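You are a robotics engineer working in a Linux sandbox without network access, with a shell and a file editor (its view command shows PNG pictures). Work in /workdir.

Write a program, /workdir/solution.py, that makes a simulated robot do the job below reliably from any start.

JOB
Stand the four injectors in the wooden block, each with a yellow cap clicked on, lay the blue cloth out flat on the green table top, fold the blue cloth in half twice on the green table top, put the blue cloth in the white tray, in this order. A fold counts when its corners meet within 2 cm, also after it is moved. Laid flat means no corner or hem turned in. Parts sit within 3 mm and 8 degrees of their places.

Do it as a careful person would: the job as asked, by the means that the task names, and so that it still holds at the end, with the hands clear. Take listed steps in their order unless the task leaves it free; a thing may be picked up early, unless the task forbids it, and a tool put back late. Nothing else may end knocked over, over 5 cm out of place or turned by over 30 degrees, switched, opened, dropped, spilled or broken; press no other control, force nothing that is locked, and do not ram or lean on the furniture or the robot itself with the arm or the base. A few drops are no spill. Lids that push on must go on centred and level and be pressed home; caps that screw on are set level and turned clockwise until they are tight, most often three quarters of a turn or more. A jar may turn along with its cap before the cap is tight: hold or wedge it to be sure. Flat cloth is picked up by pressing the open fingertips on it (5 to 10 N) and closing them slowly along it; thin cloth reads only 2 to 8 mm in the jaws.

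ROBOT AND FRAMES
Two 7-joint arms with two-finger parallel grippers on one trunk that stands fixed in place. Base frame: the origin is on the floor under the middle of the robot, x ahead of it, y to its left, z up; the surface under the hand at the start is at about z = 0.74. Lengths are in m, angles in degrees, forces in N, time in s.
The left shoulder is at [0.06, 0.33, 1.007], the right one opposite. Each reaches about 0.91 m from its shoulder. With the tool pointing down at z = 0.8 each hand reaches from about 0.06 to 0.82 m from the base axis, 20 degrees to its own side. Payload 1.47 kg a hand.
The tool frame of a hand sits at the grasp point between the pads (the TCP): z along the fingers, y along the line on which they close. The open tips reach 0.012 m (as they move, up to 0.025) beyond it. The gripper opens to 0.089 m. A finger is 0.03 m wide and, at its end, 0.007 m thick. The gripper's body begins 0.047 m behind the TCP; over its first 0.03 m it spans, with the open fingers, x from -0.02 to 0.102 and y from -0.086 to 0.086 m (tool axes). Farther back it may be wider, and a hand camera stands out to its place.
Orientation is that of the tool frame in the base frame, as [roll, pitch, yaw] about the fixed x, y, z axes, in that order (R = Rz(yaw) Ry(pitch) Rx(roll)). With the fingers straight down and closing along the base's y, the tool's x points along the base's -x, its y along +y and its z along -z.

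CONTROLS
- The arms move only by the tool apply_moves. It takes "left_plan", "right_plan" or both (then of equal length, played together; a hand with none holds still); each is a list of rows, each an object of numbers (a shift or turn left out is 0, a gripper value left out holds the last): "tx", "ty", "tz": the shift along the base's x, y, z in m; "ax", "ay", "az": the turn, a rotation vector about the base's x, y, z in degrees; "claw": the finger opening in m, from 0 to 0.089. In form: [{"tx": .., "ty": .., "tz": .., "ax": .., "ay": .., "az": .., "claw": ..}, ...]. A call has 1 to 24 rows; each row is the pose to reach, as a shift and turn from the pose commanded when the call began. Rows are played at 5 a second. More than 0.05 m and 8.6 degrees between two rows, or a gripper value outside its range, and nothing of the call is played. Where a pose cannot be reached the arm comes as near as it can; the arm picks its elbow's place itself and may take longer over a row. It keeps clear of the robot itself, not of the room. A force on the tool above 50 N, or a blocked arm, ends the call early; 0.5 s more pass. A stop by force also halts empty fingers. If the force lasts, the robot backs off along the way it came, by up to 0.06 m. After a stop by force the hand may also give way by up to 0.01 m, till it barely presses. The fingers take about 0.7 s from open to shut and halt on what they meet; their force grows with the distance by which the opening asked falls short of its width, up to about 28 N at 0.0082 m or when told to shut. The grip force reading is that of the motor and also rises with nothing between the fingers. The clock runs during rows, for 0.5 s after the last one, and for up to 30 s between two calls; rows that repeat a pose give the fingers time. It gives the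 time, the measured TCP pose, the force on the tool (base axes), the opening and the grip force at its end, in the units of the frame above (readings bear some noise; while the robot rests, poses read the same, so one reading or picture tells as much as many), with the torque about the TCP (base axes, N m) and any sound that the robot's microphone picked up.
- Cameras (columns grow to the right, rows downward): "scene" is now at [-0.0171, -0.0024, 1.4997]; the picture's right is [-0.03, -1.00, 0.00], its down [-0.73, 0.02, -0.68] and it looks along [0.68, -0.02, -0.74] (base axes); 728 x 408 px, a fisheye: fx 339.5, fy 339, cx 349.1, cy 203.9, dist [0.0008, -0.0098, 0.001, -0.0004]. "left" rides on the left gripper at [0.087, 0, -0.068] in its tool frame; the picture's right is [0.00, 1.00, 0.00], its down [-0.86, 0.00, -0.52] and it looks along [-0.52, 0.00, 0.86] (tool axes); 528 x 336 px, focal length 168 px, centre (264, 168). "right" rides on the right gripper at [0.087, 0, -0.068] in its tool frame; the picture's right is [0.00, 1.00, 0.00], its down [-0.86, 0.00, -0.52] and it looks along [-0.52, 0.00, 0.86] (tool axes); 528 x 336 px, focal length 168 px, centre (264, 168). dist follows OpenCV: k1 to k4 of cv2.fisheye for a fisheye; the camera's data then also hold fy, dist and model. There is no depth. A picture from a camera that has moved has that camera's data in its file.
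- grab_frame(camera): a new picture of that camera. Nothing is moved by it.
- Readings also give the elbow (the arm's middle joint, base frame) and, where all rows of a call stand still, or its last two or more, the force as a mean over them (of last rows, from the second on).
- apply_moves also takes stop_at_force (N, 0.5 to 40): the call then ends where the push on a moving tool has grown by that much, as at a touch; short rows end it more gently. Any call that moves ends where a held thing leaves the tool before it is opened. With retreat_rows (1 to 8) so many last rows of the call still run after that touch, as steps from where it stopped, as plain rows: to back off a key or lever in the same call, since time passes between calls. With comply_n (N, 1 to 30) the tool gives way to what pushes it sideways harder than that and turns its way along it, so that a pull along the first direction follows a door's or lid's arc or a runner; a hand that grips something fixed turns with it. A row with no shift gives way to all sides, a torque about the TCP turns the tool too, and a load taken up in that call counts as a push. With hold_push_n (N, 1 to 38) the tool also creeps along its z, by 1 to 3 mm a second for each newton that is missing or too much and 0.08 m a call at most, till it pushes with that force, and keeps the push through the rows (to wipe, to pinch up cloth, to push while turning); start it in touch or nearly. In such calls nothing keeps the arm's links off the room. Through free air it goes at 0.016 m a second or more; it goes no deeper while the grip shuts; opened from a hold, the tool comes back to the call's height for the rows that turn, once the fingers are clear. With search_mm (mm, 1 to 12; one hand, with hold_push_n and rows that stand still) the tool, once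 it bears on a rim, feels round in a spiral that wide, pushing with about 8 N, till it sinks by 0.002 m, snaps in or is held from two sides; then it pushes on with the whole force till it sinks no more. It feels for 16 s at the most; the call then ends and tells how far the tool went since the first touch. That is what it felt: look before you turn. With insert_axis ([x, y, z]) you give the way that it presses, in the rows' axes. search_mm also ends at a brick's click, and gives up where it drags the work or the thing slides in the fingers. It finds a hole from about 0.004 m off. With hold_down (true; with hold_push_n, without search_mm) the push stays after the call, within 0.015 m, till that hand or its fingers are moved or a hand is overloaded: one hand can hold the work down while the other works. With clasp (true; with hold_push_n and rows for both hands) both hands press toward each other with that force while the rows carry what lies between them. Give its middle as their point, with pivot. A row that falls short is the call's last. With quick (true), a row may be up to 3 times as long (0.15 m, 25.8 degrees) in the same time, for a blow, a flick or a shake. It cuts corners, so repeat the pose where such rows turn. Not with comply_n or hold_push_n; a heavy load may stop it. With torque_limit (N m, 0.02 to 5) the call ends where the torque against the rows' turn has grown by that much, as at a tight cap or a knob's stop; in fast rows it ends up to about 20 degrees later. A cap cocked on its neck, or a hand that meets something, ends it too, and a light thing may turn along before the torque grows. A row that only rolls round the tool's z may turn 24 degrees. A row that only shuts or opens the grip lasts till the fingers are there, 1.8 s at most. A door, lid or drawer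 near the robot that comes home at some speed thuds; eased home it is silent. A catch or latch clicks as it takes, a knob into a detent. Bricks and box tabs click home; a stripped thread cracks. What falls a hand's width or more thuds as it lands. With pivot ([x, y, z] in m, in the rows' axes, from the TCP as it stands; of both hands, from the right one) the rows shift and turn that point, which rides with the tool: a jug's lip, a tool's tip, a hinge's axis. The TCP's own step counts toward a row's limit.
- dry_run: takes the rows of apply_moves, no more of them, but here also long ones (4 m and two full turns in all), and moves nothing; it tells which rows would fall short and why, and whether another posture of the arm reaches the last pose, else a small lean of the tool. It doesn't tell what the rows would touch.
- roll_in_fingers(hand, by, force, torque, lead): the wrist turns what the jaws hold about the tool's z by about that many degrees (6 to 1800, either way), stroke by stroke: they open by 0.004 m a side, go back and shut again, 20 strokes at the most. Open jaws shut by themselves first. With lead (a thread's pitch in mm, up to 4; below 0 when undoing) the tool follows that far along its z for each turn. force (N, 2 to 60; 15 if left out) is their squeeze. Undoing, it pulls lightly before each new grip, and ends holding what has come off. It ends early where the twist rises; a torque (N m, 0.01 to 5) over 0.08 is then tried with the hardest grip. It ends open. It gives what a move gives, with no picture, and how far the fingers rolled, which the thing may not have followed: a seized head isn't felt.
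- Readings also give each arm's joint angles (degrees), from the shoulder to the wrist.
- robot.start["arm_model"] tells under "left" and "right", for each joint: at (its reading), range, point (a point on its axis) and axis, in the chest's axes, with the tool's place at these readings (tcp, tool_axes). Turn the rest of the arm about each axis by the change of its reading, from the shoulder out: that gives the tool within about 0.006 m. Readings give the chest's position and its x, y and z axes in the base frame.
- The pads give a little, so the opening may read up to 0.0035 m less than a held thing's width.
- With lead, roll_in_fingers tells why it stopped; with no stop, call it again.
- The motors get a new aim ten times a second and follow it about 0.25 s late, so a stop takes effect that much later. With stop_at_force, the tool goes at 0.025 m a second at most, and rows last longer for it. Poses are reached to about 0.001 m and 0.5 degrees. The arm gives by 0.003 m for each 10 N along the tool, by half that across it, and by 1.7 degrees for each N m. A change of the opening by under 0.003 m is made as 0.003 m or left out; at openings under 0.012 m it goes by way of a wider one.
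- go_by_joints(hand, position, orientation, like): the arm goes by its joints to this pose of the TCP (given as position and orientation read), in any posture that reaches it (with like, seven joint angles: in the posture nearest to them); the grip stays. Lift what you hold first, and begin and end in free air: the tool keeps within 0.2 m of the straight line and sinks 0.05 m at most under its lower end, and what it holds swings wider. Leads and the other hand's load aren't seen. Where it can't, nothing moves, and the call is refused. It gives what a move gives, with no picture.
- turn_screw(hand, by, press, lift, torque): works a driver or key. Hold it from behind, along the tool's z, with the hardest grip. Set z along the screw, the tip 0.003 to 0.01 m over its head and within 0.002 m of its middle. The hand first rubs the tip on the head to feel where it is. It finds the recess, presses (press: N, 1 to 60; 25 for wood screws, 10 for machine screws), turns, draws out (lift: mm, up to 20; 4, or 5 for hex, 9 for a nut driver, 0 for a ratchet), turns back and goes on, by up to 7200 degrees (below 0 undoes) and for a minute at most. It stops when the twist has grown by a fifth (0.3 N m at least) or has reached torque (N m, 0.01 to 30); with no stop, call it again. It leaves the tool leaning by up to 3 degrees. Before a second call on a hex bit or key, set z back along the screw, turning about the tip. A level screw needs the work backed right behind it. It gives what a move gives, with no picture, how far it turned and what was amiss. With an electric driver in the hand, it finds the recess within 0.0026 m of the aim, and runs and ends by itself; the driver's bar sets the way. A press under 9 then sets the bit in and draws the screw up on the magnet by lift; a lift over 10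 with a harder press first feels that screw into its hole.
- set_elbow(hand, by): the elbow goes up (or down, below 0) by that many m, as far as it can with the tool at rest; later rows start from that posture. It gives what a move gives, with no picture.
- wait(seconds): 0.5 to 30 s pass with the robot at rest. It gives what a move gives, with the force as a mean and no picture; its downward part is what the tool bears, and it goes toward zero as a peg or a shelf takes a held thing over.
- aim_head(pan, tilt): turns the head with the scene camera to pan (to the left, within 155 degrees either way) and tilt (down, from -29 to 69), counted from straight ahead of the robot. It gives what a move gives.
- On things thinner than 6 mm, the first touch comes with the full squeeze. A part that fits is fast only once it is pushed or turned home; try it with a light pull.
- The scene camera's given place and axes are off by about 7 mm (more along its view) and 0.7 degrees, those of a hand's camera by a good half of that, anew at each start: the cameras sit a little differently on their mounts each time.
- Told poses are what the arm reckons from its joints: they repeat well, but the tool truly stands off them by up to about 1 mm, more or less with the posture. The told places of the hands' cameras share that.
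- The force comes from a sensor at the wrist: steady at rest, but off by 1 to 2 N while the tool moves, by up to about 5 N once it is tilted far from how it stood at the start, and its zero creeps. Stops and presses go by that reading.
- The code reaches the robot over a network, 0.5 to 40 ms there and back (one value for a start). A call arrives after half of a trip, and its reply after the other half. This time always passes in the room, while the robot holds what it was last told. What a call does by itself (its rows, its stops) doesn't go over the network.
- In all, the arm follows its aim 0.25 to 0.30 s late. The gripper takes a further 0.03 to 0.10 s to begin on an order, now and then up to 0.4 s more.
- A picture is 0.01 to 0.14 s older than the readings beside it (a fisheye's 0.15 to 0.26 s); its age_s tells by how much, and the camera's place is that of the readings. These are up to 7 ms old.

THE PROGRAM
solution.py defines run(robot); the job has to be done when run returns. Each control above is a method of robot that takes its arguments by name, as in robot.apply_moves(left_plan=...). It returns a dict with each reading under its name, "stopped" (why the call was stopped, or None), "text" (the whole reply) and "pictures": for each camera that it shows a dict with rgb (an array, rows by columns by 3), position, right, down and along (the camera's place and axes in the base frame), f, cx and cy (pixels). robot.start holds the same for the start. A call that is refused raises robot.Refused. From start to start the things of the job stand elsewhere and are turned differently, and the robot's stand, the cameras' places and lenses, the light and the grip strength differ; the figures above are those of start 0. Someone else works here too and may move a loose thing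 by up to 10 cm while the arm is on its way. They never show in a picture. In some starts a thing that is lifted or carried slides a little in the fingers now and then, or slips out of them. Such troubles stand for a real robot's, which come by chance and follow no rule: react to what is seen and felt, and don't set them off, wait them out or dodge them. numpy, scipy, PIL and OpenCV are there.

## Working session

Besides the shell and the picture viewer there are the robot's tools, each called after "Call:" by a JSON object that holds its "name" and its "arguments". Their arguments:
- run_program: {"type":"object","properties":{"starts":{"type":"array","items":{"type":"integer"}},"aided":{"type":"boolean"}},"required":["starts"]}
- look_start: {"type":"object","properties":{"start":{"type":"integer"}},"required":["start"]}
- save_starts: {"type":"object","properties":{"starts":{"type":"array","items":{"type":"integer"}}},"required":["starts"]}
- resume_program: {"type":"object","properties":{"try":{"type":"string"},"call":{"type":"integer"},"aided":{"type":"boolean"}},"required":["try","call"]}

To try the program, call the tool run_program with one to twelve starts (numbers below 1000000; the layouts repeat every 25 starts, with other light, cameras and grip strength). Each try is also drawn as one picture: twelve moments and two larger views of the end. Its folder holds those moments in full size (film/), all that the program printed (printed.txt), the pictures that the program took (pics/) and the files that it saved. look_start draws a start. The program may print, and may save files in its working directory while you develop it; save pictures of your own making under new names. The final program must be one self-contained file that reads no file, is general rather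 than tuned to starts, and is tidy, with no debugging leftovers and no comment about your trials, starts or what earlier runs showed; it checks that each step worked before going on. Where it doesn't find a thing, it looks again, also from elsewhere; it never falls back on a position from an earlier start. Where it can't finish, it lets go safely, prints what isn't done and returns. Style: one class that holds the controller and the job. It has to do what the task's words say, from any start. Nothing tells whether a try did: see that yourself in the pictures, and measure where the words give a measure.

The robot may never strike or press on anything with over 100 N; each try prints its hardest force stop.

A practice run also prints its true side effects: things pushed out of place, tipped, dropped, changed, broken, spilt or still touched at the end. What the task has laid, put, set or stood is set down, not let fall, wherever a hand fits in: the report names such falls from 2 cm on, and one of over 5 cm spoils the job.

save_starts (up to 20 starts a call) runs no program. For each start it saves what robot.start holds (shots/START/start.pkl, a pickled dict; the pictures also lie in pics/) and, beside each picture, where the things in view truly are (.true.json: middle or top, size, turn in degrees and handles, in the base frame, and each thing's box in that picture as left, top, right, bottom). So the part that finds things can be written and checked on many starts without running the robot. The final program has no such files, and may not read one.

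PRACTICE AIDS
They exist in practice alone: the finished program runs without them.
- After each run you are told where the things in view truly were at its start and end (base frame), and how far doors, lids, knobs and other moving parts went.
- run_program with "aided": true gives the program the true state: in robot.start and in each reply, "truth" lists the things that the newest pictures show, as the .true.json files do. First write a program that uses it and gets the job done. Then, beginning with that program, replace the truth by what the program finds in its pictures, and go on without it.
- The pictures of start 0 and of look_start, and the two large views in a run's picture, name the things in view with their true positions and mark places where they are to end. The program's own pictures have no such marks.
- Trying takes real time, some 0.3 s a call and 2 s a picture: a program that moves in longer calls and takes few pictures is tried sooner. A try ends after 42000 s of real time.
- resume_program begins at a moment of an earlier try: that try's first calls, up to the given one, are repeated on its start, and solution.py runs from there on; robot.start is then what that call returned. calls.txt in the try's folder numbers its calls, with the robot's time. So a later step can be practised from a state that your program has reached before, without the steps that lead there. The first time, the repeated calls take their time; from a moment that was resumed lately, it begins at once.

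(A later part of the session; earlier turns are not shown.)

```bash
cd /workdir && cat dev/14_cloth.py
```

```text
    # ------------------------------------------------------------------ handling the cloth

    def choose_spot(self):
        """The roomiest place near the table's front edge for the cloth to lie flat."""
        scene, board = self.scene, self.scene.boxes["board"]
        grid = level_grid(at(board.top + [0.1, -0.4, 0], scene.table + 0.008), (0.3, 0.4), 0.005)
        views = [self.watch("right", at(board.top + [0.08, side, 0], scene.table + 0.36), grid[20:-20:20, 20:-20:20].reshape(-1, 3), attitude(0, -15))
                 for side in (-0.55, -0.4)]
        taken = ndimage.binary_dilation(evidence(views, "gaudy", grid)[0] > 0.45) & (inside_by(scene.edges, grid) > 0.02)
        taken |= np.min([box_distance(box, grid) for box in scene.boxes.values()], axis=0) < 0.003
        room = ndimage.distance_transform_cdt(~taken, metric="chessboard") * 0.005 - CLOTH / 2
        brink = np.abs(inside_by(scene.edges, grid) - CLOTH / 2 - 0.022)
        score = np.minimum(room, 0.04) - 2 * brink - 0.05 * np.abs(grid[..., 1] - board.top[1] + 0.35)
        self.taken = grid[taken]
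        self.spot = at(grid[np.unravel_index(np.argmax(score), score.shape)], scene.table)
        if DEBUG: print('spot', self.spot - board.top, room.flat[np.argmax(score)])

    def see_cloth(self, hand="right", near=None, sides=(0.06, -0.06), height=0.37, whole=True):
        """Look at the cloth from above, and from other places if it is not all in view."""
        near, cloth = self.spot if near is None else near, None
        for shift in ((0, 0), (0, -0.25), (0.15, 0), (0, 0.15)):
            middle = at((near if cloth is None else cloth.middle) + at(shift, 0) * (cloth is None), self.scene.table)
            targets = middle + lattice((-0.17, 0, 0.17), (-0.22, 0, 0.22), [0])
            views = [self.watch(hand, middle + [0, side, height], targets, attitude(0, -15)) for side in sides]
            cloth = find_cloth(views, self.scene)
            if cloth is not None and (not whole or cloth.whole and apart(cloth.middle, middle) < 0.2):
                break
        if cloth is None:
            raise Trouble("the blue cloth is not to be seen on the table")
        cloth.views = views
        return cloth

    def awkwardness(self, hand, poses, opening):
        """The arm's worst strain at some poses, and much more where the hand lacks room there."""
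        points = placed(gripper_points(opening), poses)
        fingers = gripper_points(opening)[:, 2] > -0.02
        points[:, fingers, 2] = np.maximum(points[:, fingers, 2], self.scene.table + 0.009)
        gap = clearance(obstacles(self.scene), points).min()
        return max(0.9, *(strain(self.posture(hand, *pose)) for pose in poses)) + 500 * max(0.01 - gap, 0)

    def pinch_pose(self, hand, spot, yaw, opening, pitches=range(-32, 25, 8)):
        """How awkward it is to have both open fingertips just above the table at a spot, and the best pose for it."""
        options = []
        for pitch in pitches:
            axes = attitude(yaw, pitch)
            place = at(spot, self.scene.table + 0.006 + 0.012 * abs(axes[2, 0])) - axes[:, 2] * tip_reach(opening)
            options.append((self.awkwardness(hand, [(place, axes), (place + UP * 0.07, axes)], opening) + abs(pitch) / 40, (place, axes)))
        return min(options, key=lambda option: option[0])

    def come_down(self, poses, opening):
        for hand in sorted(poses, key=lambda hand: apart(self.position(hand), self.spot)):
            self.travel(hand, self.leaning(hand, poses[hand][0] + UP * 0.07, poses[hand][1]), opening)
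        self.follow({hand: [pose] for hand, pose in poses.items()}, step=0.02)

    def pinch(self, spots, opening=0.046, force=9, tries=3):
        """Press the open fingertips on the cloth and close them along it; spots gives each hand its place and yaw."""
        hands = list(spots)
        for wider, aside in ((0, 0), (0.007, 0.003), (0.014, -0.003))[:tries]:
            options = {hand: self.pinch_pose(hand, spot + heading(yaw + 90) * aside, yaw, opening + wider, *pitches)
                       for hand, (spot, yaw, *pitches) in spots.items() if hand in hands}
            if max(cost for cost, _ in options.values()) > 4:
                return False
            self.come_down({hand: pose for hand, (_, pose) in options.items()}, opening + wider)
            self.call("apply_moves", **{hand + "_plan": [{}] * 3 for hand in hands}, hold_push_n=force)
            openings = [*np.arange(opening + wider - 0.007, 0.0125, -0.007), 0, 0, 0, 0]
            rows = [{"claw": float(width), "tx": 0.0002 * (-1) ** index} for index, width in enumerate(openings)]
            self.call("apply_moves", **{hand + "_plan": rows for hand in hands}, hold_push_n=force)
            self.follow({hand: [self.position(hand) + UP * 0.012] for hand in hands}, step=0.01)
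            if DEBUG: print('  #%d pinch' % self.n, {hand: ((self.tips(hand) - self.spot).round(3), round(spots[hand][1]), self.width(hand)) for hand in hands})
            hands = [hand for hand in hands if not 0.0015 < self.width(hand) < 0.0095]
            if not hands:
                return True
            self.let_go(*hands)
        return False

    def tips(self, hand):
        """Where the shut fingertips are."""
        return self.position(hand) + TIP * self.axes(hand)[:, 2]

    def has_cloth(self, *hands):
        return all(0.0008 < self.width(hand) < 0.02 for hand in hands)

    def pinch_tip(self, hand, tip, inward, goal, depth=0.031):
        """The spot for a ridge along the middle of a tip, with the yaw from which its heading turns best to the goal."""
        spot, turn = tip + inward * depth, wrap(goal - bearing(inward))
        azimuth = self.azimuth(hand, spot)
        turn += azimuth - self.azimuth(hand, self.spot)
        self.facing[hand] = min((0, 180), key=lambda flip: max(abs(wrap(bearing(inward) + flip - azimuth) + part * turn) for part in (0, 1)))
        return {hand: (spot, bearing(inward) + self.facing[hand])}

    def carry(self, paths, headings, step=0.03, roll=0.0, slant=0.0):
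        """Lead the fingertips through their points, the held cloth turned to these headings as far as the wrists allow."""
        poses = {}
        for hand, path in paths.items():
            axes, azimuth = self.axes(hand), self.azimuth(hand, self.position(hand))
            yaw = azimuth + wrap(bearing(axes[:, 0] + np.cross(axes[:, 1], -UP)) - azimuth)
            yaw += wrap(headings[hand] + self.facing[hand] - yaw)
            yaws = [np.clip(yaw, *(self.azimuth(hand, point) + np.array([-155, 155]))) for point in path]
            poses[hand] = [self.leaning(hand, point, trailing(yaw, roll, slant), TIP) for point, yaw in zip(path, yaws)]
        self.follow(poses, step=step)
        return self.has_cloth(*paths)

    def lift(self, hands, by):
        self.follow({hand: [self.leaning(hand, self.tips(hand) + by, self.axes(hand), TIP)] for hand in hands}, step=0.02)

    def let_go(self, *hands, opening=0.03):
        self.grip(hands, opening)
        backs = {hand: self.position(hand) - self.axes(hand)[:, 2] * 0.045 for hand in hands}
        self.follow({hand: [back, back + UP * 0.05] for hand, back in backs.items()}, step=0.02)

    def set_down(self):
        """Bring the cloth down well within the table, if a hand still has it, and let go."""
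        hands = [hand for hand in HANDS if self.has_cloth(hand)]
        for hand in set(HANDS) - set(hands):
            self.park(hand)
        if hands and max(self.tips(hand)[2] for hand in hands) > self.scene.table + 0.03:
            middle = np.mean([self.tips(hand) for hand in hands], axis=0)
            ways = at(self.spot + [0.03, -0.03, 0], middle[2]) - middle, self.spot + [0.03, -0.03, 0.025] - middle
            self.follow({hand: [self.position(hand) + way for way in ways] for hand in hands}, step=0.03)
        if hands:
            self.let_go(*hands)
        if "left" in hands:
            self.park("left")

    def tighten(self, most):
        """Draw the hands apart until the cloth between them is taut; give half their distance."""
        way = unit(self.position("left") - self.position("right"))
        self.call("wait", seconds=0.5)
        rest = (self.force("right") - self.force("left")) @ way / 2
        while True:
            half = np.linalg.norm(self.tips("left") - self.tips("right")) / 2
            pull = (self.force("right") - self.force("left")) @ way / 2 - rest
            if DEBUG: print('   taut %.4f %.2f' % (half, pull), self.width("left"), self.width("right"))
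            if pull > 0.8 or half > most or not self.has_cloth(*HANDS):
                return half
            if not self.follow({hand: [self.position(hand) + way * SIDE[hand] * 0.003] for hand in HANDS}):
                return half

    def clear_until(self, start, end):
        """The farthest point on the way from start to end that leaves room for the fingers."""
        points = start + np.linspace(0, 1, 41)[:, None] * (end - start)
        room = np.minimum(np.linalg.norm(points[:, None, :2] - self.taken[:, :2], axis=2).min(axis=1) - 0.03, inside_by(self.scene.edges, points) - 0.012)
        blocked = np.flatnonzero(room < min(room[0], 0))
        return points[blocked[0] - 1] if len(blocked) else end

    def stroke_poses(self, hand, start, end, way, lean):
        """The poses with the shut fingertips just above the ends of a stroke, broadside to a direction and leaning that way."""
        options = []
        for shorter, side, tilt in product((0, 0.02, 0.04, 0.06), (90, -90), (lean, lean - 15, lean - 30)):
            axes = spin(np.cross(UP, [max(way[0], 0), way[1], 0]) * np.radians(tilt)) @ attitude(bearing(way) + side)
            poses = [self.leaning(hand, at(spot, self.scene.table + 0.009), axes, TIP) for spot in (start - way * shorter, end)]
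            twist = abs(wrap(bearing(way) + side - self.azimuth(hand, start)))
            options.append((self.awkwardness(hand, poses, 0.0) + 40 * shorter + (lean - tilt) / 40 + twist / 400, poses))
        return min(options, key=lambda option: option[0])[1]

    def sweep(self, paths, force=7):
        """Press the shut fingertips on the cloth at the first poses of their paths, and draw them along the others."""
        self.come_down({hand: path[0] for hand, path in paths.items()}, 0.0)
        self.call("apply_moves", **{hand + "_plan": [{}] * 3 for hand in paths}, hold_push_n=force)
        self.follow({hand: [(place + UP * (self.position(hand) - path[0][0]), axes) for place, axes in path[1:]] for hand, path in paths.items()},
                    step=0.015, hold_push_n=force, stop_at_force=18)
        if DEBUG: print('  #%d drag' % self.n, *[(hand[0], ((paths[hand][0][0] - self.spot)[:2] * 1000).round(), ((self.tips(hand) - self.spot) * 1000).round(), self.force(hand).round()) for hand in paths], self.state["stopped"] or '')
        self.lift(paths, UP * 0.07)

    def drag(self, strokes):
        """Draw the cloth along in straight strokes; strokes gives each hand its start and end."""
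        middle, paths = np.mean([start for start, _ in strokes.values()], axis=0), {}
        for hand, (start, end) in strokes.items():
            way, lean = (start - middle, 12) if len(strokes) > 1 else (end - start, 0)
            paths[hand] = self.stroke_poses(hand, start, self.clear_until(start, end), unit(at(way, 0)), lean)
        self.sweep(paths)

    def rim_spot(self, cloth, way):
        """A place on the table just within the cloth's rim, as far out in a direction as there is one."""
        outline = cloth.outline[inside_by(self.scene.edges, cloth.outline) > 0]
        offsets = outline - cloth.middle
        rim = outline[np.argmax(offsets @ way - 0.3 * np.abs(offsets @ np.cross(UP, way)))]
        return rim + inward_from(cloth, rim) * 0.02

    def fetch(self, cloth):
        """Drag the cloth by its rim across its spot."""
        way = unit(at(self.spot + [0.04, 0, 0] - cloth.middle, 0))
        self.drag({"right": (self.rim_spot(cloth, heading(bearing(way) + 20)), self.spot + [0.04, 0, 0] + way * 0.09)})

    def pull_out(self, cloth, direction, other=None):
        """Draw two places of the cloth's rim, opposite ones if no other is named, toward where they belong when it lies flat."""
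        ways = dict(zip(HANDS, (heading(direction), heading(direction + 180 if other is None else other))))
        self.drag({hand: (self.rim_spot(cloth, way), self.spot + way * (CLOTH / 2 - 0.012) / np.abs(way).max()) for hand, way in ways.items()})

    def take_edge(self, cloth, edge):
        """Pinch the two corners at the ends of an edge."""
        spots = {}
        for hand, tip in zip(HANDS, edge):
            spots.update(self.pinch_tip(hand, tip, inward_from(cloth, tip), -SIDE[hand] * 135))
        return self.pinch(spots)

    def carry_edge(self, middles, half, turn=0.0):
        """Lead the middle of the edge that the hands hold through these points, turned so far from lying across."""
        return self.carry({hand: [middle + heading(turn + 90) * SIDE[hand] * half for middle in middles] for hand in HANDS},
                          {hand: turn - SIDE[hand] * 135 for hand in HANDS})

    def lay_flat(self):
        """Let the cloth hang from two corners in front of the table, and draw it on over the edge, which combs it out."""
        left, right = map(self.tips, HANDS)
        half, turn = min(apart(left, right) / 2 - 0.005, 0.118), wrap(bearing(left - right) - 90)
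        middle, brink = at((left + right) / 2, self.spot[2]), self.spot - [inside_by(self.scene.edges, self.spot), 0, 0]
        self.lift(HANDS, UP * 0.04)
        for part in (0.0, 0.33, 0.67, 1.0):
            if not self.carry_edge([middle + (self.spot - middle) * part + UP * (0.15 + 0.18 * part)], half, turn * (1 - part)):
                return False
        half = self.tighten(0.15)
        path = [(-0.035, 0.33), (-0.035, 0.14), (0.04, 0.07), (0.14, 0.03), (0.25, 0.012)]
        return self.carry_edge([brink + [x, 0, z] for x, z in path] + [self.spot + [0.135, 0, 0.005]], half)

    def shake_out(self, cloth):
        """Let the cloth hang from one corner, so that its folds fall open, and draw it on to the table again."""
        tip = min(cloth.corners, key=lambda corner: corner[0] + corner[1])
        if self.pinch(self.pinch_tip("right", tip, inward_from(cloth, tip), 90), 0.04, 5):
            path = [(0, -0.08, 0.2), (0, 0.08, 0.46), (0, 0.08, 0.4), (0.02, -0.05, 0.15), (0.03, -0.2, 0.02)]
            self.carry({"right": [self.spot + point for point in path]}, {"right": 90})

    def turn_cloth(self, cloth, way):
        """Turn the cloth on the table by a quarter, to the left (1) or to the right (-1)."""
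        paths = {}
        for hand in HANDS:
            paths[hand] = [self.leaning(hand, at(middle + heading(90 + turn) * SIDE[hand] * 0.15, self.scene.table + 0.009),
                                        attitude(self.azimuth(hand, self.spot) + turn), TIP)
                           for middle, turn in zip(np.linspace(cloth.middle, self.spot, 7), np.linspace(-50, 50, 7) * way)]
        self.sweep(paths)

    def wipe_hem(self, cloth):
        """Slide the cloth's near side out over the table's edge and back, which turns out a hem that lies under it."""
        starts = cloth.middle + (edge_of(cloth, -1) - cloth.middle) * [0.55, 0.7, 0]
        self.drag({hand: (start, start - [0.1, 0, 0]) for hand, start in zip(HANDS, starts)})
        self.set_down()
        self.pull_out(self.see_cloth(), 45, -45)

    def spread_cloth(self, folded):
        """Pull the cloth out, comb it over the table's edge and square it up, until it lies flat at its spot."""
        squares, pulls, combs, diagonal = 0, 0, 0, 0
        targets = self.spot + np.array([heading(angle) for angle in (-135, -45, 45, 135)]) * CLOTH / np.sqrt(2)
        for step in range(50):
            cloth = self.see_cloth()
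            misses = np.linalg.norm(cloth.corners - targets, axis=1)
            edge = next((edge for edge in whole_edges(cloth) if abs(edge.turn) < 105), None)
            hemmed = combs and not pulls and cloth.share > 0.7 and unflatness(cloth) < 0.045
            if DEBUG: print('  flat %.4f' % unflatness(cloth), (misses * 1000).round(), edge and (round(edge.cost, 1), round(edge.turn)))
            if unflatness(cloth) < 0.006 + 0.001 * squares + 0.002 * min(combs, 3) and misses.max() < 0.025:
                return cloth
            if apart(cloth.middle, self.spot) > 0.14:
                self.fetch(cloth)
            elif folded or pulls > 7:
                self.shake_out(cloth)
                folded, pulls = False, 0
            elif cloth.share > (0.8 if squares < 2 else 0.92) and misses.max() < 0.08 and squares < 4:
                diagonal = 1 - diagonal if squares else np.argmax(misses[:2] + misses[2:])
                self.pull_out(cloth, 45 + 90 * diagonal)
                squares += 1
            elif hemmed or edge and (pulls >= 4 or cloth.share > 0.7) and edge.cost < 2.2 + 0.1 * pulls ** 2:
                cloth = self.turn_round(cloth) if hemmed else cloth
                if self.take_edge(cloth, edge_of(cloth, 1) if hemmed else edge.ends):
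                    self.lay_flat()
                squares, pulls, combs = 0, 0, combs + 1
            else:
                self.pull_out(cloth, (25, 160, 70, 115)[step % 4])
                pulls += 1
            self.set_down()
        raise Trouble("the blue cloth does not come to lie flat")
```

```bash
cd /workdir && cat dev/15_folding.py && cat dev/06_cloth.py
```

```text
    # ------------------------------------------------------------------ folding the cloth

    def first_fold(self, cloth):
        """Lift the cloth by the middles of two sides and draw it down doubled, with the crease ahead."""
        beyond = apart(self.spot, self.chest + self.models["right"].point[0]) - 0.55
        end = self.spot + [0.04, 0, 0] - np.clip(beyond, 0, 0.05) * np.array([1, 1, 0])
        left, right = (edge_of(cloth, 1) + edge_of(cloth, -1)) / 2
        along = unit(right - left)
        self.facing, headings = dict.fromkeys(HANDS, 0), dict.fromkeys(HANDS, -90)
        if not self.pinch({"left": (left + along * 0.018, bearing(along)), "right": (right - along * 0.018, bearing(along))}):
            return False
        half = apart(*map(self.tips, HANDS)) / 2
        self.lift(HANDS, UP * 0.08)
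        path = [(-0.2, 0.19), (-0.2, 0.16), (-0.15, 0.115), (-0.09, 0.07), (-0.04, 0.025), (0, 0.011)]
        if not self.carry({hand: [end + [x, SIDE[hand] * half, z] for x, z in path] for hand in HANDS}, headings, 0.025, -22):
            return False
        self.let_go(*HANDS, opening=0.022)
        return True

    def pull_straight(self):
        """Draw the ridges of a pinch out of both layers of the doubled cloth."""
        for way in (1, -1):
            cloth = self.see_cloth()
            ends, opposite = edge_of(cloth, way), edge_of(cloth, -way)
            spots = ends + (opposite - ends) * 0.15
            along = unit(spots[0] - spots[1])
            self.drag({hand: (spot - SIDE[hand] * along * 0.045, spot - SIDE[hand] * along * 0.01) for hand, spot in zip(HANDS, spots)})
            self.set_down()

    @staticmethod
    def crease_poses(far, lean, middle, turn, half=0.056):
        """The poses of two hands that hold a crease back to back, one of them farther away, leaning apart."""
        poses = {}
        for hand, sign, pitch in ((far, 1, lean), (OTHER[far], -1, 22 - lean)):
            axes = attitude(turn + 90 - 90 * sign, pitch)
            poses[hand] = (middle + heading(turn) * sign * half - TIP * axes[:, 2], axes)
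        return poses

    def crease_effort(self, *placing):
        """How hard it is for the two arms to hold a crease like this, and to keep clear of each other."""
        postures = {hand: self.posture(hand, *pose) for hand, pose in self.crease_poses(*placing).items()}
        if any(joints is None for joints in postures.values()):
            return 10.0
        return max(0.9, (0.175 - self.arm_gap(postures)) / 0.035, *(strain(joints) + (not within_reach(joints)) for joints in postures.values()))

    def second_fold(self, cloth, opening):
        """Lift the doubled cloth by the middles of its long sides and draw it down doubled again, with the crease to the left."""
        closed, loose = edge_of(cloth, 1).mean(axis=0), edge_of(cloth, -1).mean(axis=0)
        along, here = unit(closed - loose), (closed + loose) / 2
        path = [(-0.23, 0.165), (-0.23, 0.15), (-0.13, 0.114), (-0.085, 0.08), (-0.04, 0.03), (-0.005, 0.012), (0, 0.007)]

        def stops(turn, x, y):
            return [here + UP * 0.16] + [self.spot + [x, y, height * (1 - self.v["lower"] / 0.15)] + heading(turn + 90) * ahead for ahead, height in path]

        def effort(choice):
            far, lean, turn, x, y = choice
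            placings = [(here, bearing(along))] + [(stops(turn, x, y)[index], turn) for index in (0, 1, -1)]
            return (max(self.crease_effort(far, lean, *placing) for placing in placings)
                    + abs(lean - self.v["lean"]) / 100 + abs(turn) / 200 - x - y)

        far, lean, turn, x, y = min(product(HANDS, (4, 11, 18), (0, -12, -24), (-0.05, 0, 0.05), (0.03, -0.02)), key=effort)
        if DEBUG: print('  fold2', far, lean, turn, x, y, '%.2f' % effort((far, lean, turn, x, y)))
        aside = np.cross(along, UP) * self.v["aside"]
        if not self.pinch({far: (closed - along * 0.02 + aside, bearing(along), [lean]),
                           OTHER[far]: (loose + along * 0.02 + aside, bearing(-along), [22 - lean])}, opening, self.v["force"], 1):
            return None
        half = apart(*map(self.tips, HANDS)) / 2
        self.follow({hand: [self.position(hand) + UP * 0.025] for hand in HANDS}, step=0.02)
        self.cl("tent", OTHER[far])
        if self.width(OTHER[far]) < 0.003 or self.v.get("abort"):
            self.follow({hand: [self.position(hand) - UP * 0.025] for hand in HANDS}, step=0.02)
            return None
        poses = [self.crease_poses(far, lean, stop, turn, half) for stop in stops(turn, x, y)]
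        self.follow({hand: [pose[hand] for pose in poses[:3]] for hand in HANDS}, step=0.025)
        self.cl("hang2", OTHER[far])
        self.follow({hand: [pose[hand] for pose in poses[3:]] for hand in HANDS}, step=0.025)
        self.let_go(*HANDS, opening=0.022)
        return Record(middle=self.spot + [x, y, 0], turn=turn)

    def skimming(self, spot, axes, opening):
        """The pose with the tip of the lower finger just above the table at a spot."""
        tip = axes @ [0, np.sign(-axes[2, 1]) * (opening / 2 + 0.007), tip_reach(opening)]
        return at(spot, self.scene.table + 0.002 + 0.012 * abs(axes[2, 0])) - tip, axes

    def tray_poses(self, slant, turn, short):
        """The poses that draw the cloth by its crease over the tray's rim and lay it in, turned and short of the middle by so much."""
        tray = self.scene.boxes["tray"]
        axes, middle = trailing(tray.yaw + turn, -35, slant), at(tray.top, self.scene.table) - tray.turn[:, 0] * short
        return [(middle + heading(tray.yaw + 90 + turn * part) * ahead + UP * height - TIP * axes[:, 2], axes) for ahead, height, part
                in ((-0.19, 0.05, 0), (-0.08, 0.06, 0), (0.03, 0.045, 1), (0.075, 0.034, 1), (0.068, 0.017, 1))]

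    def put_in_tray(self, cloth, yaw):
        """Take the folded cloth by its crease, draw it over the tray's rim and lay it in."""
        along, outward = heading(yaw), heading(yaw + 90)
        offsets = cloth.outline - cloth.middle
        crease = cloth.middle + outward * ((offsets[np.abs(offsets @ along) < 0.02] @ outward).max() - self.v["under"])

        def grasp(slant):
            return self.skimming(crease, trailing(yaw, -48 + slant / 3, slant), 0.036)

        def effort(choice):
            slant, turn, short = choice
            poses = [grasp(slant), *self.tray_poses(*choice)]
            return max(0.7, *(strain(self.posture("left", *pose)) for pose in poses)) + slant / 100 + turn / 60 + short * 10

        slant, turn, short = min(product(range(0, 48, 4), (0, 6, 12, 20), (0, 0.015)), key=effort)
        place, axes = grasp(slant)
        self.travel("left", (place + outward * 0.03 + UP * 0.06, axes), 0.036)
        self.follow({"left": [place + outward * 0.03, place]}, step=0.012)
        self.grip("left", 0)
        if DEBUG: print('  retake', slant, turn, short, effort((slant, turn, short)), self.width("left"), self.force("left"))
        self.follow({"left": [place + outward * 0.025 + UP * 0.015, *self.tray_poses(slant, turn, short)]}, step=0.022)
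        held = self.has_cloth("left")
        self.let_go("left", opening=0.022)
        return held

# ---------------------------------------------------------------------- the cloth's outline

def find_cloth(views, scene):
    """The patch of the table that all views show blue: its points, outline and share of the whole cloth."""
    step = 0.002
    grid = level_grid(at(scene.boxes["board"].top + [0.15, -0.33, 0], scene.table + 0.003), (0.4, 0.5), step)
    shown, count = np.ones(grid.shape[:2]), np.zeros(grid.shape[:2])
    for view in views:
        pixels = project(view, grid)
        seen = sample(view.free, pixels) > 0.99
        shown, count = np.where(seen, np.minimum(shown, sample(view.maps["cloth"], pixels)), shown), count + seen
    mask = (shown > 0.5) & (count > 0) & (inside_by(scene.edges, grid) > -0.015) & (box_distance(scene.boxes["basket"], grid) > 0.03)
    labels, _ = ndimage.label(ndimage.binary_opening(mask))
    sizes = np.bincount(labels.ravel())[1:]
    if not len(sizes) or sizes.max() * step ** 2 < 0.04 * CLOTH ** 2:
        return None
    mask = ndimage.binary_fill_holes(labels == 1 + np.argmax(sizes))
    columns, rows = max(cv2.findContours(mask.astype(np.uint8), cv2.RETR_EXTERNAL, cv2.CHAIN_APPROX_NONE)[0], key=len)[:, 0].T
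    cloth = Record(points=grid[mask], outline=grid[rows, columns], share=mask.sum() * (step / CLOTH) ** 2,
                   whole=count[ndimage.binary_dilation(mask, iterations=2)].min() > 0)
    cloth.middle = cloth.points.mean(axis=0)
    box = cv2.boxPoints(cv2.minAreaRect(cloth.outline[:, :2].astype(np.float32)))
    cloth.frame = np.array(sorted((at(corner, grid[0, 0, 2]) for corner in box), key=lambda corner: bearing(corner - cloth.middle)))
    sides = [unit(b - a) for a, b in zip(cloth.frame, np.roll(cloth.frame, -1, axis=0))]
    cloth.corners = np.array([cloth.outline[np.argmax(cloth.outline @ (before - after))] for before, after in zip(np.roll(sides, 1, axis=0), sides)])
    return cloth


def inward_from(cloth, tip, reach=0.06):
    """The direction from a tip of the outline into the cloth."""
    return unit(cloth.points[np.linalg.norm(cloth.points - tip, axis=1) < reach].mean(axis=0) - tip)


def edge_of(cloth, way):
    """The two far (1) or near (-1) corners, the left one first."""
    corners = cloth.corners[np.argsort(-way * cloth.corners[:, 0])[:2]]
    return corners[np.argsort(-corners[:, 1])]


def sharp_tips(cloth):
    """The tips of the outline, clockwise, each with the angle that the cloth fills around it."""
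    outline = cloth.outline[::2]
    distances = np.linalg.norm(outline[:, None, :2] - cloth.points[::3, :2], axis=2)
    area = 3 * cloth.share * CLOTH ** 2 / len(cloth.points)
    angles = np.mean([(distances < reach).sum(axis=1) * area / (np.pi * reach ** 2) * 360 for reach in (0.025, 0.05)], axis=0)
    near = np.linalg.norm(outline[:, None] - outline, axis=2) < 0.03
    tips = [(outline[index], angles[index]) for index in range(len(outline))
            if angles[index] < 145 and index == np.argmin(np.where(near[index], angles, 360))]
    return sorted(tips, key=lambda tip: -bearing(tip[0] - cloth.middle))


def whole_edges(cloth):
    """Pairs of tips that may be the ends of one side, each with a cost; the left end first, as seen from the cloth."""
    edges = []
    for (left, left_angle), (right, right_angle) in permutations(sharp_tips(cloth), 2):
        outward = np.cross(UP, unit(right - left))
        beyond = ((cloth.points - left) @ outward > 0.01).mean()
        cost = abs(apart(left, right) - CLOTH) / 0.02 + (abs(left_angle - 100) + abs(right_angle - 100)) / 20 + beyond / 0.04
        edges.append(Record(ends=(left, right), turn=bearing(outward), cost=cost))
    return sorted(edges, key=lambda edge: edge.cost)


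def unflatness(cloth):
    """How far the outline falls short of the whole square: at its corners, in its size, or on average along two sides."""
    sizes = np.linalg.norm(cloth.frame[:2] - cloth.frame[1:3], axis=1)
    missing = sizes.prod() - cloth.share * CLOTH ** 2
    return max(np.linalg.norm(cloth.corners - cloth.frame, axis=1).max(), CLOTH + 0.003 - sizes.min(), missing / (2 * CLOTH))


def misfold(cloth, size):
    """How far the sides of the outline differ from those of a cloth folded to this depth and width."""
    sides = [np.linalg.norm(corners - np.roll(corners, -1, axis=0), axis=1).reshape(2, 2) for corners in (cloth.corners, cloth.frame)]
    return np.abs(np.vstack(sides) - size - 0.003).max()
```

```bash
cd /workdir && cat dev/10_motion.py dev/11_looking.py
```

```text
class Job:
    """The controller of the two arms, and the job that they do."""

    def __init__(self, robot):
        self.robot = robot
        self.state = robot.start
        self.models = {hand: Record(**{key: np.array(value, float) for key, value in robot.start["arm_model"][hand].items()})
                       for hand in HANDS}
        self.chest = np.array(robot.start["chest position"], float)
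        self.mounts = {hand: np.zeros(6) for hand in HANDS}
        self.gains = {hand: np.ones(3, np.float32) for hand in HANDS}
        self.scene = Record(table=0.74, boxes={}, things=[], heaps=[], edges=None, area=None)
        self.heard = ""
        self.least_room = ROOMY
        self.failed = []
        self.doubted = []
        self.slid = {}
        self.clicked = set()
        self.spot = None
        self.facing = {}
        self.tries = 0

    # ------------------------------------------------------------------ readings

    def call(self, name, **arguments):
        reply = getattr(self.robot, name)(**arguments)
        if "left_position" in reply:
            self.state = reply
        self.heard += "".join(line for line in reply["text"].splitlines() if line.startswith("heard"))
        return reply

    def position(self, hand):
        return np.array(self.state[hand + "_position"], float)

    def axes(self, hand):
        return Rotation.from_euler("xyz", self.state[hand + "_orientation"], degrees=True).as_matrix()

    def joints(self, hand):
        return np.array(self.state[hand + "_joint angles"], float)

    def width(self, hand):
        return self.state[hand + "_gripper_width"]

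    def force(self, hand):
        return np.array(self.state[hand + "_force"], float)

    # ------------------------------------------------------------------ postures

    def azimuth(self, hand, place):
        """The direction from the hand's shoulder to a place."""
        return bearing(np.asarray(place) - self.chest - self.models[hand].point[0])

    def posture(self, hand, place, axes, near=None):
        """The joint angles of the plain elbow-up posture for a pose, or None; near is a posture to go on from."""
        if near is None:
            swing = self.azimuth(hand, place - 0.2 * axes[:, 2])
            twist = wrap(bearing(axes[:, 0] + np.cross(axes[:, 1], -UP)) - swing)
            joints = np.array([-SIDE[hand] * swing, 0.0, 0.0, 110.0, 0.0, 70.0, SIDE[hand] * twist])
        else:
            joints = np.array(near, float)
        moving = [0, 1, 3, 4, 5, 6]
        for _ in range(30):
            reached, turned, jacobian, _ = arm_chain(self.models[hand], joints)
            miss = np.r_[place - self.chest - reached, cv2.Rodrigues(axes @ turned.T)[0][:, 0]]
            if np.abs(miss).max() < 0.001:
                if near is None:
                    joints[6] = wrap(joints[6])
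                return joints
            part = jacobian[:, moving]
            change = np.degrees(np.linalg.solve(part.T @ part + 1e-4 * np.eye(6), part.T @ miss))
            joints[moving] += change * min(1.0, 20.0 / np.abs(change).max())
        return None

    def path_strain(self, hand, poses):
        """The worst strain of the arm along a path of poses."""
        joints, worst = None, 0.0
        for place, axes in self.between(poses, 0.06, 20.0):
            joints = self.posture(hand, place, axes, joints)
            if joints is not None and place is poses[0][0] and apart(place, self.position(hand)) < 0.002:
                joints[6] = self.joints(hand)[6] + wrap(joints[6] - self.joints(hand)[6])
            worst = max(worst, strain(joints))
            if worst > 2:
                break
        return worst

    def arm_gap(self, postures):
        """The least distance between the middle lines of the two forearms and wrists."""
        lines = [arm_chain(self.models[hand], joints)[3][3:] for hand, joints in postures.items()]
        first, second = (np.linspace(line[:-1], line[1:], 12).reshape(-1, 3) for line in lines)
        return np.linalg.norm(first[:, None] - second, axis=2).min()

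    def leaning(self, hand, place, axes, beyond=0.0):
        """The pose with the TCP, or a point beyond it, at a place, leaning out or in only as much as the reach demands."""
        across = heading(self.azimuth(hand, place) - 90)
        for lean in range(0, 76, 4) if apart(place, self.chest + self.models[hand].point[0]) > 0.4 else range(0, -62, -4):
            turned = spin(across * np.radians(lean)) @ axes
            if within_reach(self.posture(hand, place - beyond * turned[:, 2], turned)):
                break
        return place - beyond * turned[:, 2], turned

    # ------------------------------------------------------------------ moving

    @staticmethod
    def steps(start, end, step, turn):
        angle = Rotation.from_matrix(end[1] @ start[1].T).magnitude()
        return max(int(np.ceil(max(np.linalg.norm(end[0] - start[0]) / step, np.degrees(angle) / turn) - 1e-6)), 1)

    @staticmethod
    def leg(start, end, count):
        vector = Rotation.from_matrix(end[1] @ start[1].T).as_rotvec()
        return [(start[0] + (end[0] - start[0]) * part, spin(vector * part) @ start[1])
                for part in np.arange(1, count + 1) / count]

    def between(self, poses, step, turn):
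        """The poses along a path, no farther apart than a step and a turn."""
        return poses[:1] + [pose for start, end in zip(poses, poses[1:])
                            for pose in self.leg(start, end, self.steps(start, end, step, turn))]

    def pose(self, hand):
        return self.position(hand), self.axes(hand)

    def follow(self, paths, step=0.04, claws=None, **options):
        """Lead the hands together through their waypoints, each a pose or a place; tell whether they got there."""
        while True:
            ends, tracks = {hand: self.pose(hand) for hand in paths}, {hand: [] for hand in paths}
            for points in zip(*paths.values()):
                starts = ends
                ends = {hand: (np.asarray(point[0], float), point[1]) if isinstance(point, tuple)
                        else (np.asarray(point, float), starts[hand][1]) for hand, point in zip(paths, points)}
                count = max(self.steps(starts[hand], ends[hand], step, 7.5) for hand in paths)
                for hand in paths:
                    tracks[hand] += self.leg(starts[hand], ends[hand], count)
            plans = {}
            for hand, track in tracks.items():
                place, axes = self.pose(hand)
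                rows = [dict(zip(("tx", "ty", "tz", "ax", "ay", "az"), map(float, np.r_[
                    goal - place, Rotation.from_matrix(turned @ axes.T).as_rotvec(degrees=True)]))) for goal, turned in track[:22]]
                if claws and hand in claws:
                    rows = [dict(row, claw=float(claws[hand])) for row in rows]
                plans[hand + "_plan"] = rows + rows[-1:] * (2 if len(track) <= 22 else 0)
            if self.call("apply_moves", **plans, **options)["stopped"]:
                return False
            missed = max(np.linalg.norm(self.position(hand) - track[:22][-1][0]) for hand, track in tracks.items())
            paths = {hand: track[22:] for hand, track in tracks.items()}
            if missed > 0.04 or not any(paths.values()):
                return missed < 0.005

    def move(self, hand, place, axes=None, claw=None, **options):
        goal = (place, self.axes(hand) if axes is None else axes)
        return self.follow({hand: [goal]}, claws=None if claw is None else {hand: claw}, **options)

    def shift(self, hand, by, **options):
        return self.move(hand, self.position(hand) + by, **options)

    def grip(self, hands, opening):
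        hands = [hands] if isinstance(hands, str) else hands
        self.call("apply_moves", **{hand + "_plan": [{"claw": float(opening)}] for hand in hands})

    def swing(self, hand, place, axes):
        """Go by the joints, through free air, to a pose in the plain posture."""
        joints = self.posture(hand, np.asarray(place, float), axes)
        if joints is None:
            raise Trouble(f"the {hand} hand cannot reach where it has to go")
        self.call("go_by_joints", hand=hand, position=[float(v) for v in place], like=[float(v) for v in joints],
                  orientation=[float(v) for v in Rotation.from_matrix(axes).as_euler("xyz", degrees=True)])

    def raise_elbow(self, hand):
        """The elbow sags outward as the arm works, which costs reach; put it back on top."""
        if abs(np.prod(np.sin(np.radians(self.joints(hand)[1:3])))) > 0.35:
            self.call("set_elbow", hand=hand, by=0.3)

    def route(self, room, body, poses, low):
        """A path raised to pass over all that lies below it: on one level, or low, with the lie of the land."""
        steps = self.between(poses, 0.012, 7.0)
        places, heights = np.array([place for place, _ in steps]), np.zeros(len(steps))
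        ends = places[[0, -1], 2]
        points = placed(body, [(at(place, 0), axes) for place, axes in steps])
        for level in np.arange(ends.min() + 0.25, ends.min() - 0.001, -0.01):
            unknown = heights == 0
            if unknown.any():
                heights[unknown] = np.where(clearance(room, points[unknown] + UP * level) < 0.012, level + 0.01, 0)
        heights = ndimage.maximum_filter1d(np.maximum(heights, ends.min()), 3)
        if not low:
            return [(at(place, max(place[2], heights.max())), axes) for place, axes in poses]
        heights[[0, -1]] = np.maximum(heights[[0, -1]], ends)
        order = np.arange(len(steps))
        heights = (heights - 0.012 * np.abs(order[:, None] - order)).max(axis=1)
        return [(at(place, height), axes) for (place, axes), height in zip(steps, heights)]

    def travel(self, hand, goal, opening=None, held=None):
        """Take a hand to a pose by a way that is clear and easy on the arm; what it holds goes low and slowly."""
        start, room = self.pose(hand), obstacles(self.scene, *([held.thing] if held else []))
        widths = np.linspace(self.width(hand), self.width(hand) if opening is None else opening, 3)
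        body = np.vstack([gripper_points(width) for width in set(widths.round(3))] + ([held.skin] if held else []))
        middle, options = (start[0] + goal[0]) / 2, []
        for twist in (None, 0, 60, -60, 110, -110):
            midway = [] if twist is None else [self.leaning(hand, middle, attitude(self.azimuth(hand, middle) + twist))]
            way = self.route(room, body, [start, *midway, goal], held)
            options.append((self.path_strain(hand, [start, *way, goal]), way))
            if options[-1][0] < 1.05:
                break
        worst, way = min(options, key=lambda option: option[0])
        tight = clearance(room, placed(body, [start, goal])) < 0.012
        if tight[0]:
            self.move(hand, *way[0], step=0.015, stop_at_force=15)
        self.raise_elbow(hand)
        high = max(goal[0][2], self.scene.table + 0.24)
        if worst > 0.2 + max(1.4, *(strain(self.posture(hand, *end)) for end in (start, goal))):
            self.move(hand, *self.leaning(hand, at(start[0], max(start[0][2], high)), start[1]))
            self.swing(hand, *self.leaning(hand, at(goal[0], high), goal[1]))
            way = way[-1:]
        way = way if held else [pose for pose in way for _ in range(2)]
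        arrived = self.follow({hand: way + ([] if tight[1] else [goal])}, step=0.018 if held else 0.04,
                              claws=None if opening is None else {hand: opening})
        self.raise_elbow(hand)
        return self.move(hand, *goal, step=0.015, stop_at_force=8) if arrived and tight[1] else arrived
    # ------------------------------------------------------------------ looking

    def view(self, hand):
        """A new picture of a hand's camera, with its pose and its colours set right."""
        self.call("wait", seconds=0.5)
        view = make_view(self.call("grab_frame", camera=hand)["pictures"][hand], self.mounts[hand], self.gains[hand])
        if self.width(hand) < OPEN - 0.004:
            points, hidden = gripper_points(round(self.width(hand), 3)), np.zeros(view.free.shape, np.uint8)
            for side, low, high in product((1, -1), (-0.016,), (0.03,)):
                finger = points[(side * points[:, 1] >= 0) & (points[:, 2] > low) & (points[:, 2] < high)]
                cv2.fillConvexPoly(hidden, cv2.convexHull(project(view, placed(finger, [self.pose(hand)])[0]).astype(np.int32)), 1)
            hidden[250:] = 1
            view.free = view.free & (cv2.dilate(hidden, np.ones((9, 9), np.uint8)) == 0)
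        return read_colours(view)

    def watch(self, hand, eye, targets, liked=None):
        """A view of some places from an eye point, or from as little above it as the hand's room allows."""
        room, now = obstacles(self.scene), self.axes(hand) if liked is None else liked
        best, body = (np.inf, None), np.vstack([gripper_points(width) for width in (0.0, 0.045, OPEN)])
        for rise in np.arange(0, 0.2, 0.025):
            place, options = np.asarray(eye, float) + UP * rise, []
            for yaw, pitch in product(range(-170, 180, 20), (0, -15, -30, -45)):
                axes = attitude(yaw, pitch)
                camera = Record(place=place, axes=axes @ CAMERA_AXES, f=185.0, centre=np.array([264.0, 168.0]))
                missed = 1 - sample(gripper_mask(), project(camera, targets)).mean()
                turn = Rotation.from_matrix(axes @ now.T).magnitude()
                options.append((5 * missed + (0.15 if liked is None else 0.8) * turn + 12 * rise + 0.3 * attitude_costs(axes, self.azimuth(hand, place)), axes))
            for cost, axes in sorted(options, key=lambda option: option[0]):
                pose = (place - axes @ CAMERA_AT, axes)
                if cost < best[0] and clearance(room, placed(body, [pose]))[0] > 0.015:
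                    effort = strain(self.posture(hand, *pose))
                    if effort < 1.1:
                        best = min(best, (cost + effort ** 2, pose), key=lambda option: option[0])
        if best[1] is not None:
            self.travel(hand, best[1], OPEN)
        return self.view(hand)

    def calibrate(self, hand, middle):
        """Find how the hand's camera sits on its mount, from views of the bare table."""
        azimuth, pictures = self.azimuth(hand, middle), []
        for twist, pitch, eye in ((-80, -20, (0.07, 0.0, 0.22)), (-45, -28, (-0.05, -0.04, 0.21)), (-25, 0, (0.04, -0.06, 0.18)),
                                  (25, -28, (-0.04, 0.05, 0.25)), (40, 0, (0.08, 0.02, 0.19)), (80, -20, (-0.02, -0.05, 0.22))):
            axes = attitude(azimuth + twist, pitch)
            place = middle + eye - axes @ CAMERA_AT
            while strain(self.posture(hand, place, axes)) > 1.2 and apart(place, middle) < 0.3:
                place = place - heading(azimuth) * 0.02 * np.sign(apart(place, self.chest + self.models[hand].point[0]) - 0.45)
            self.travel(hand, (place, axes), OPEN)
            view = self.view(hand)
            pictures.append(dict(view.picture, rgb=view.rgb))
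        self.mounts[hand], residual = mount_error(pictures, middle)
        if DEBUG: print('cal', hand, self.mounts[hand], residual)

    def park(self, hand):
        place = self.chest + [0.38, SIDE[hand] * 0.45, 0.08]
        self.travel(hand, (place, attitude(0)), OPEN)

    def set_up(self):
        """Get to know the cameras and the things that stay where they are."""
        scene, views = self.scene, []
        for hand in HANDS:
            self.swing(hand, self.chest + [0.42, 0.05 + SIDE[hand] * 0.29, 0.1], attitude(0, -30))
            self.grip(hand, OPEN)
        for hand in HANDS:
            view = self.view(hand)
            shown = view.rgb[is_green(view.rgb) & view.free]
            if len(shown) < 2000:
                raise Trouble("the green table top is not in view")
            self.gains[hand] = TABLE_COLOUR / np.median(shown, axis=0)
            views.append(read_colours(make_view(view.picture, self.mounts[hand], self.gains[hand])))
        middle = at(self.chest + [0.55, 0, 0], scene.table)
        scene.edges = table_edges(views, middle)
        block = find_box(views, "block", middle + [0, 0.1, 0.062], (0.3, 0.5))
        bare = at(block.top + [0.03, -0.33, 0], scene.table)
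        self.park("left")
        self.calibrate("right", bare)
        self.park("right")
        self.calibrate("left", bare)
        square = lattice((-0.12, 0, 0.2, 0.42), (-0.25, 0, 0.35), [-0.05])
        views = [self.watch("left", block.top + [0.1, side, 0.36], block.top + square) for side in (-0.15, 0.1)]
        scene.boxes = {"block": find_box(views, "block", block.top, 0.15),
                       "rack": find_box(views, "rack", at(block.top, scene.table + 0.06), 0.18, range(-40, 41, 4)),
                       "tray": find_box(views, "tray", at(block.top + [0.25, 0, 0], scene.table + 0.022), (0.15, 0.3), range(-44, 46, 4)),
                       "basket": find_box(views, "basket", at(block.top + [0, 0.25, 0], scene.table + 0.045), 0.15, range(-24, 25, 4))}
        self.place_board()
        grid = level_grid(bare + [0, -0.25, 0.02], 0.28, 0.005)
        cloth = grid[ndimage.binary_opening(evidence(views, "blue", grid)[0] > 0.4, iterations=2)]
        if len(cloth):
            scene.heaps = [make_box((cloth.min(axis=0) + cloth.max(axis=0)) / 2 + UP * 0.03, 0.0, np.ptp(cloth, axis=0) + [0.02, 0.02, 0.05])]

    def place_board(self):
        scene, rack = self.scene, self.scene.boxes["rack"]
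        board = make_box(rack.top - RACK_ON_BOARD * rack.turn[:, 0] - UP * SIZES["rack"][2], rack.yaw, SIZES["board"])
        scene.boxes["board"] = board
        scene.area = (board.top[:2] + [0.03, -0.17], np.array([0.22, 0.35]))

    def follow_box(self, views, name, reach):
        """Bring a box up to date, on the level where it shows best."""
        old, table = self.scene.boxes[name], self.scene.table
        levels = (table + 0.062, table + 0.05) if name == "block" else (old.top[2],)
        finds = [find_box(views, name, at(old.top, level), reach, old.yaw + np.arange(-32, 33, 4)) for level in levels]
        found = max(finds, key=lambda box: box.match + box.clearness + 0.1 * (box.top[2] == old.top[2]))
        if found.match > 0.25:
            self.scene.boxes[name] = found

    def survey(self):
        """Find the block, the injectors and the caps anew, looking from more places while some are missing."""
        scene, views = self.scene, []
        eyes = [(0.02, -0.41), (0.02, -0.3), (0.02, -0.17), (0.045, -0.04), (0.045, 0.07), (-0.09, 0.05),
                (-0.08, -0.08), (0.14, 0.0), (-0.03, 0.14), (-0.08, -0.25), (0.12, -0.25)]
        if self.position("left")[1] > scene.boxes["board"].top[1] - 0.1:
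            eyes[:6] = eyes[5::-1]
        for eye in eyes:
            board = scene.boxes["board"]
            targets = board.top + lattice(np.linspace(-0.14, 0.16, 5), eye[1] + np.linspace(-0.13, 0.08, 4), [0]) @ board.turn.T
            views.append(self.watch("left", board.top + board.turn @ at(eye, 0.24), targets, attitude(-90, -15)))
            if len(views) in (6, 8, 11):
                self.read_scene(views)
                if len(scene.things) == 8:
                    break

    def read_scene(self, views):
        scene = self.scene
        self.follow_box(views, "rack", 0.11)
        self.follow_box(views, "block", 0.13)
        self.place_board()
        for view in views:
            prepare(view, scene)
        known, scene.views, scene.things = [thing.seat for thing in scene.things], views, []
        for name in ("block", "rack"):
            for index, hole in enumerate(holes_of(scene.boxes[name])):
                filled = clutter(views, hole) > (0.22 if (name, index) in known else 0.27)
                capped = name == "block" and evidence(views, "cap", hole + lattice((-0.004, 0.004), (-0.004, 0.004), [0.048]))[0].mean() > 0.55
                for kind, height, there in (("injector", 0.002, filled), ("cap", 0.043, filled and capped)):
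                    if there:
                        scene.things.append(make_thing(kind, hole + UP * height, UP, (name, index)))
                        claim(views, scene.things[-1])
        for kind in PROFILES:
            scene.things += find_loose(views, scene, kind, max(4 - len(self.things(kind)), 0))

    def things(self, kind, seat=None):
        """The things of a kind: all, those in the block or the rack, or the loose ones."""
        return [thing for thing in self.scene.things if thing.kind == kind and seat in (None, thing.seat[0])]

    def look_closer(self, thing, eyes):
        """Fit a thing anew to views from close by; tell whether it is still there."""
        scene = self.scene
        views = [self.watch("left", thing.place + eye, thing.place + lattice((-0.035, 0.035), (-0.035, 0.035), [0])) for eye in eyes]
        return self.refit(thing, views + sorted(scene.views, key=lambda view: apart(view.place, thing.place))[:2])

    def refit(self, thing, views):
        scene = self.scene
        for view in views:
            prepare(view, scene)
        for other in scene.things:
            if other is not thing:
                claim(views, other)
        if thing.kind == "cap":
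            found = fit_cap(views, scene, [(thing.place, level) for level in supports(scene, thing.place)])
        else:
            found = fit_injector(views, scene, thing)
        if DEBUG and (not found.sound or np.linalg.norm(found.place - thing.place) > 0.003 or found.axis @ thing.axis < 0.99): print('  refit', thing.kind, found.place - thing.place, found.axis, 'mis %.2f sure %.2f' % (found.misfit, found.sure), found.sound)
        if found.sound and np.linalg.norm(found.place - thing.place) < 0.03:
            vars(thing).update(vars(found), examined=True)
            return True
        self.doubted.append(thing.place)
        return sum(np.linalg.norm(place - thing.place) < 0.008 for place in self.doubted) > 1
```

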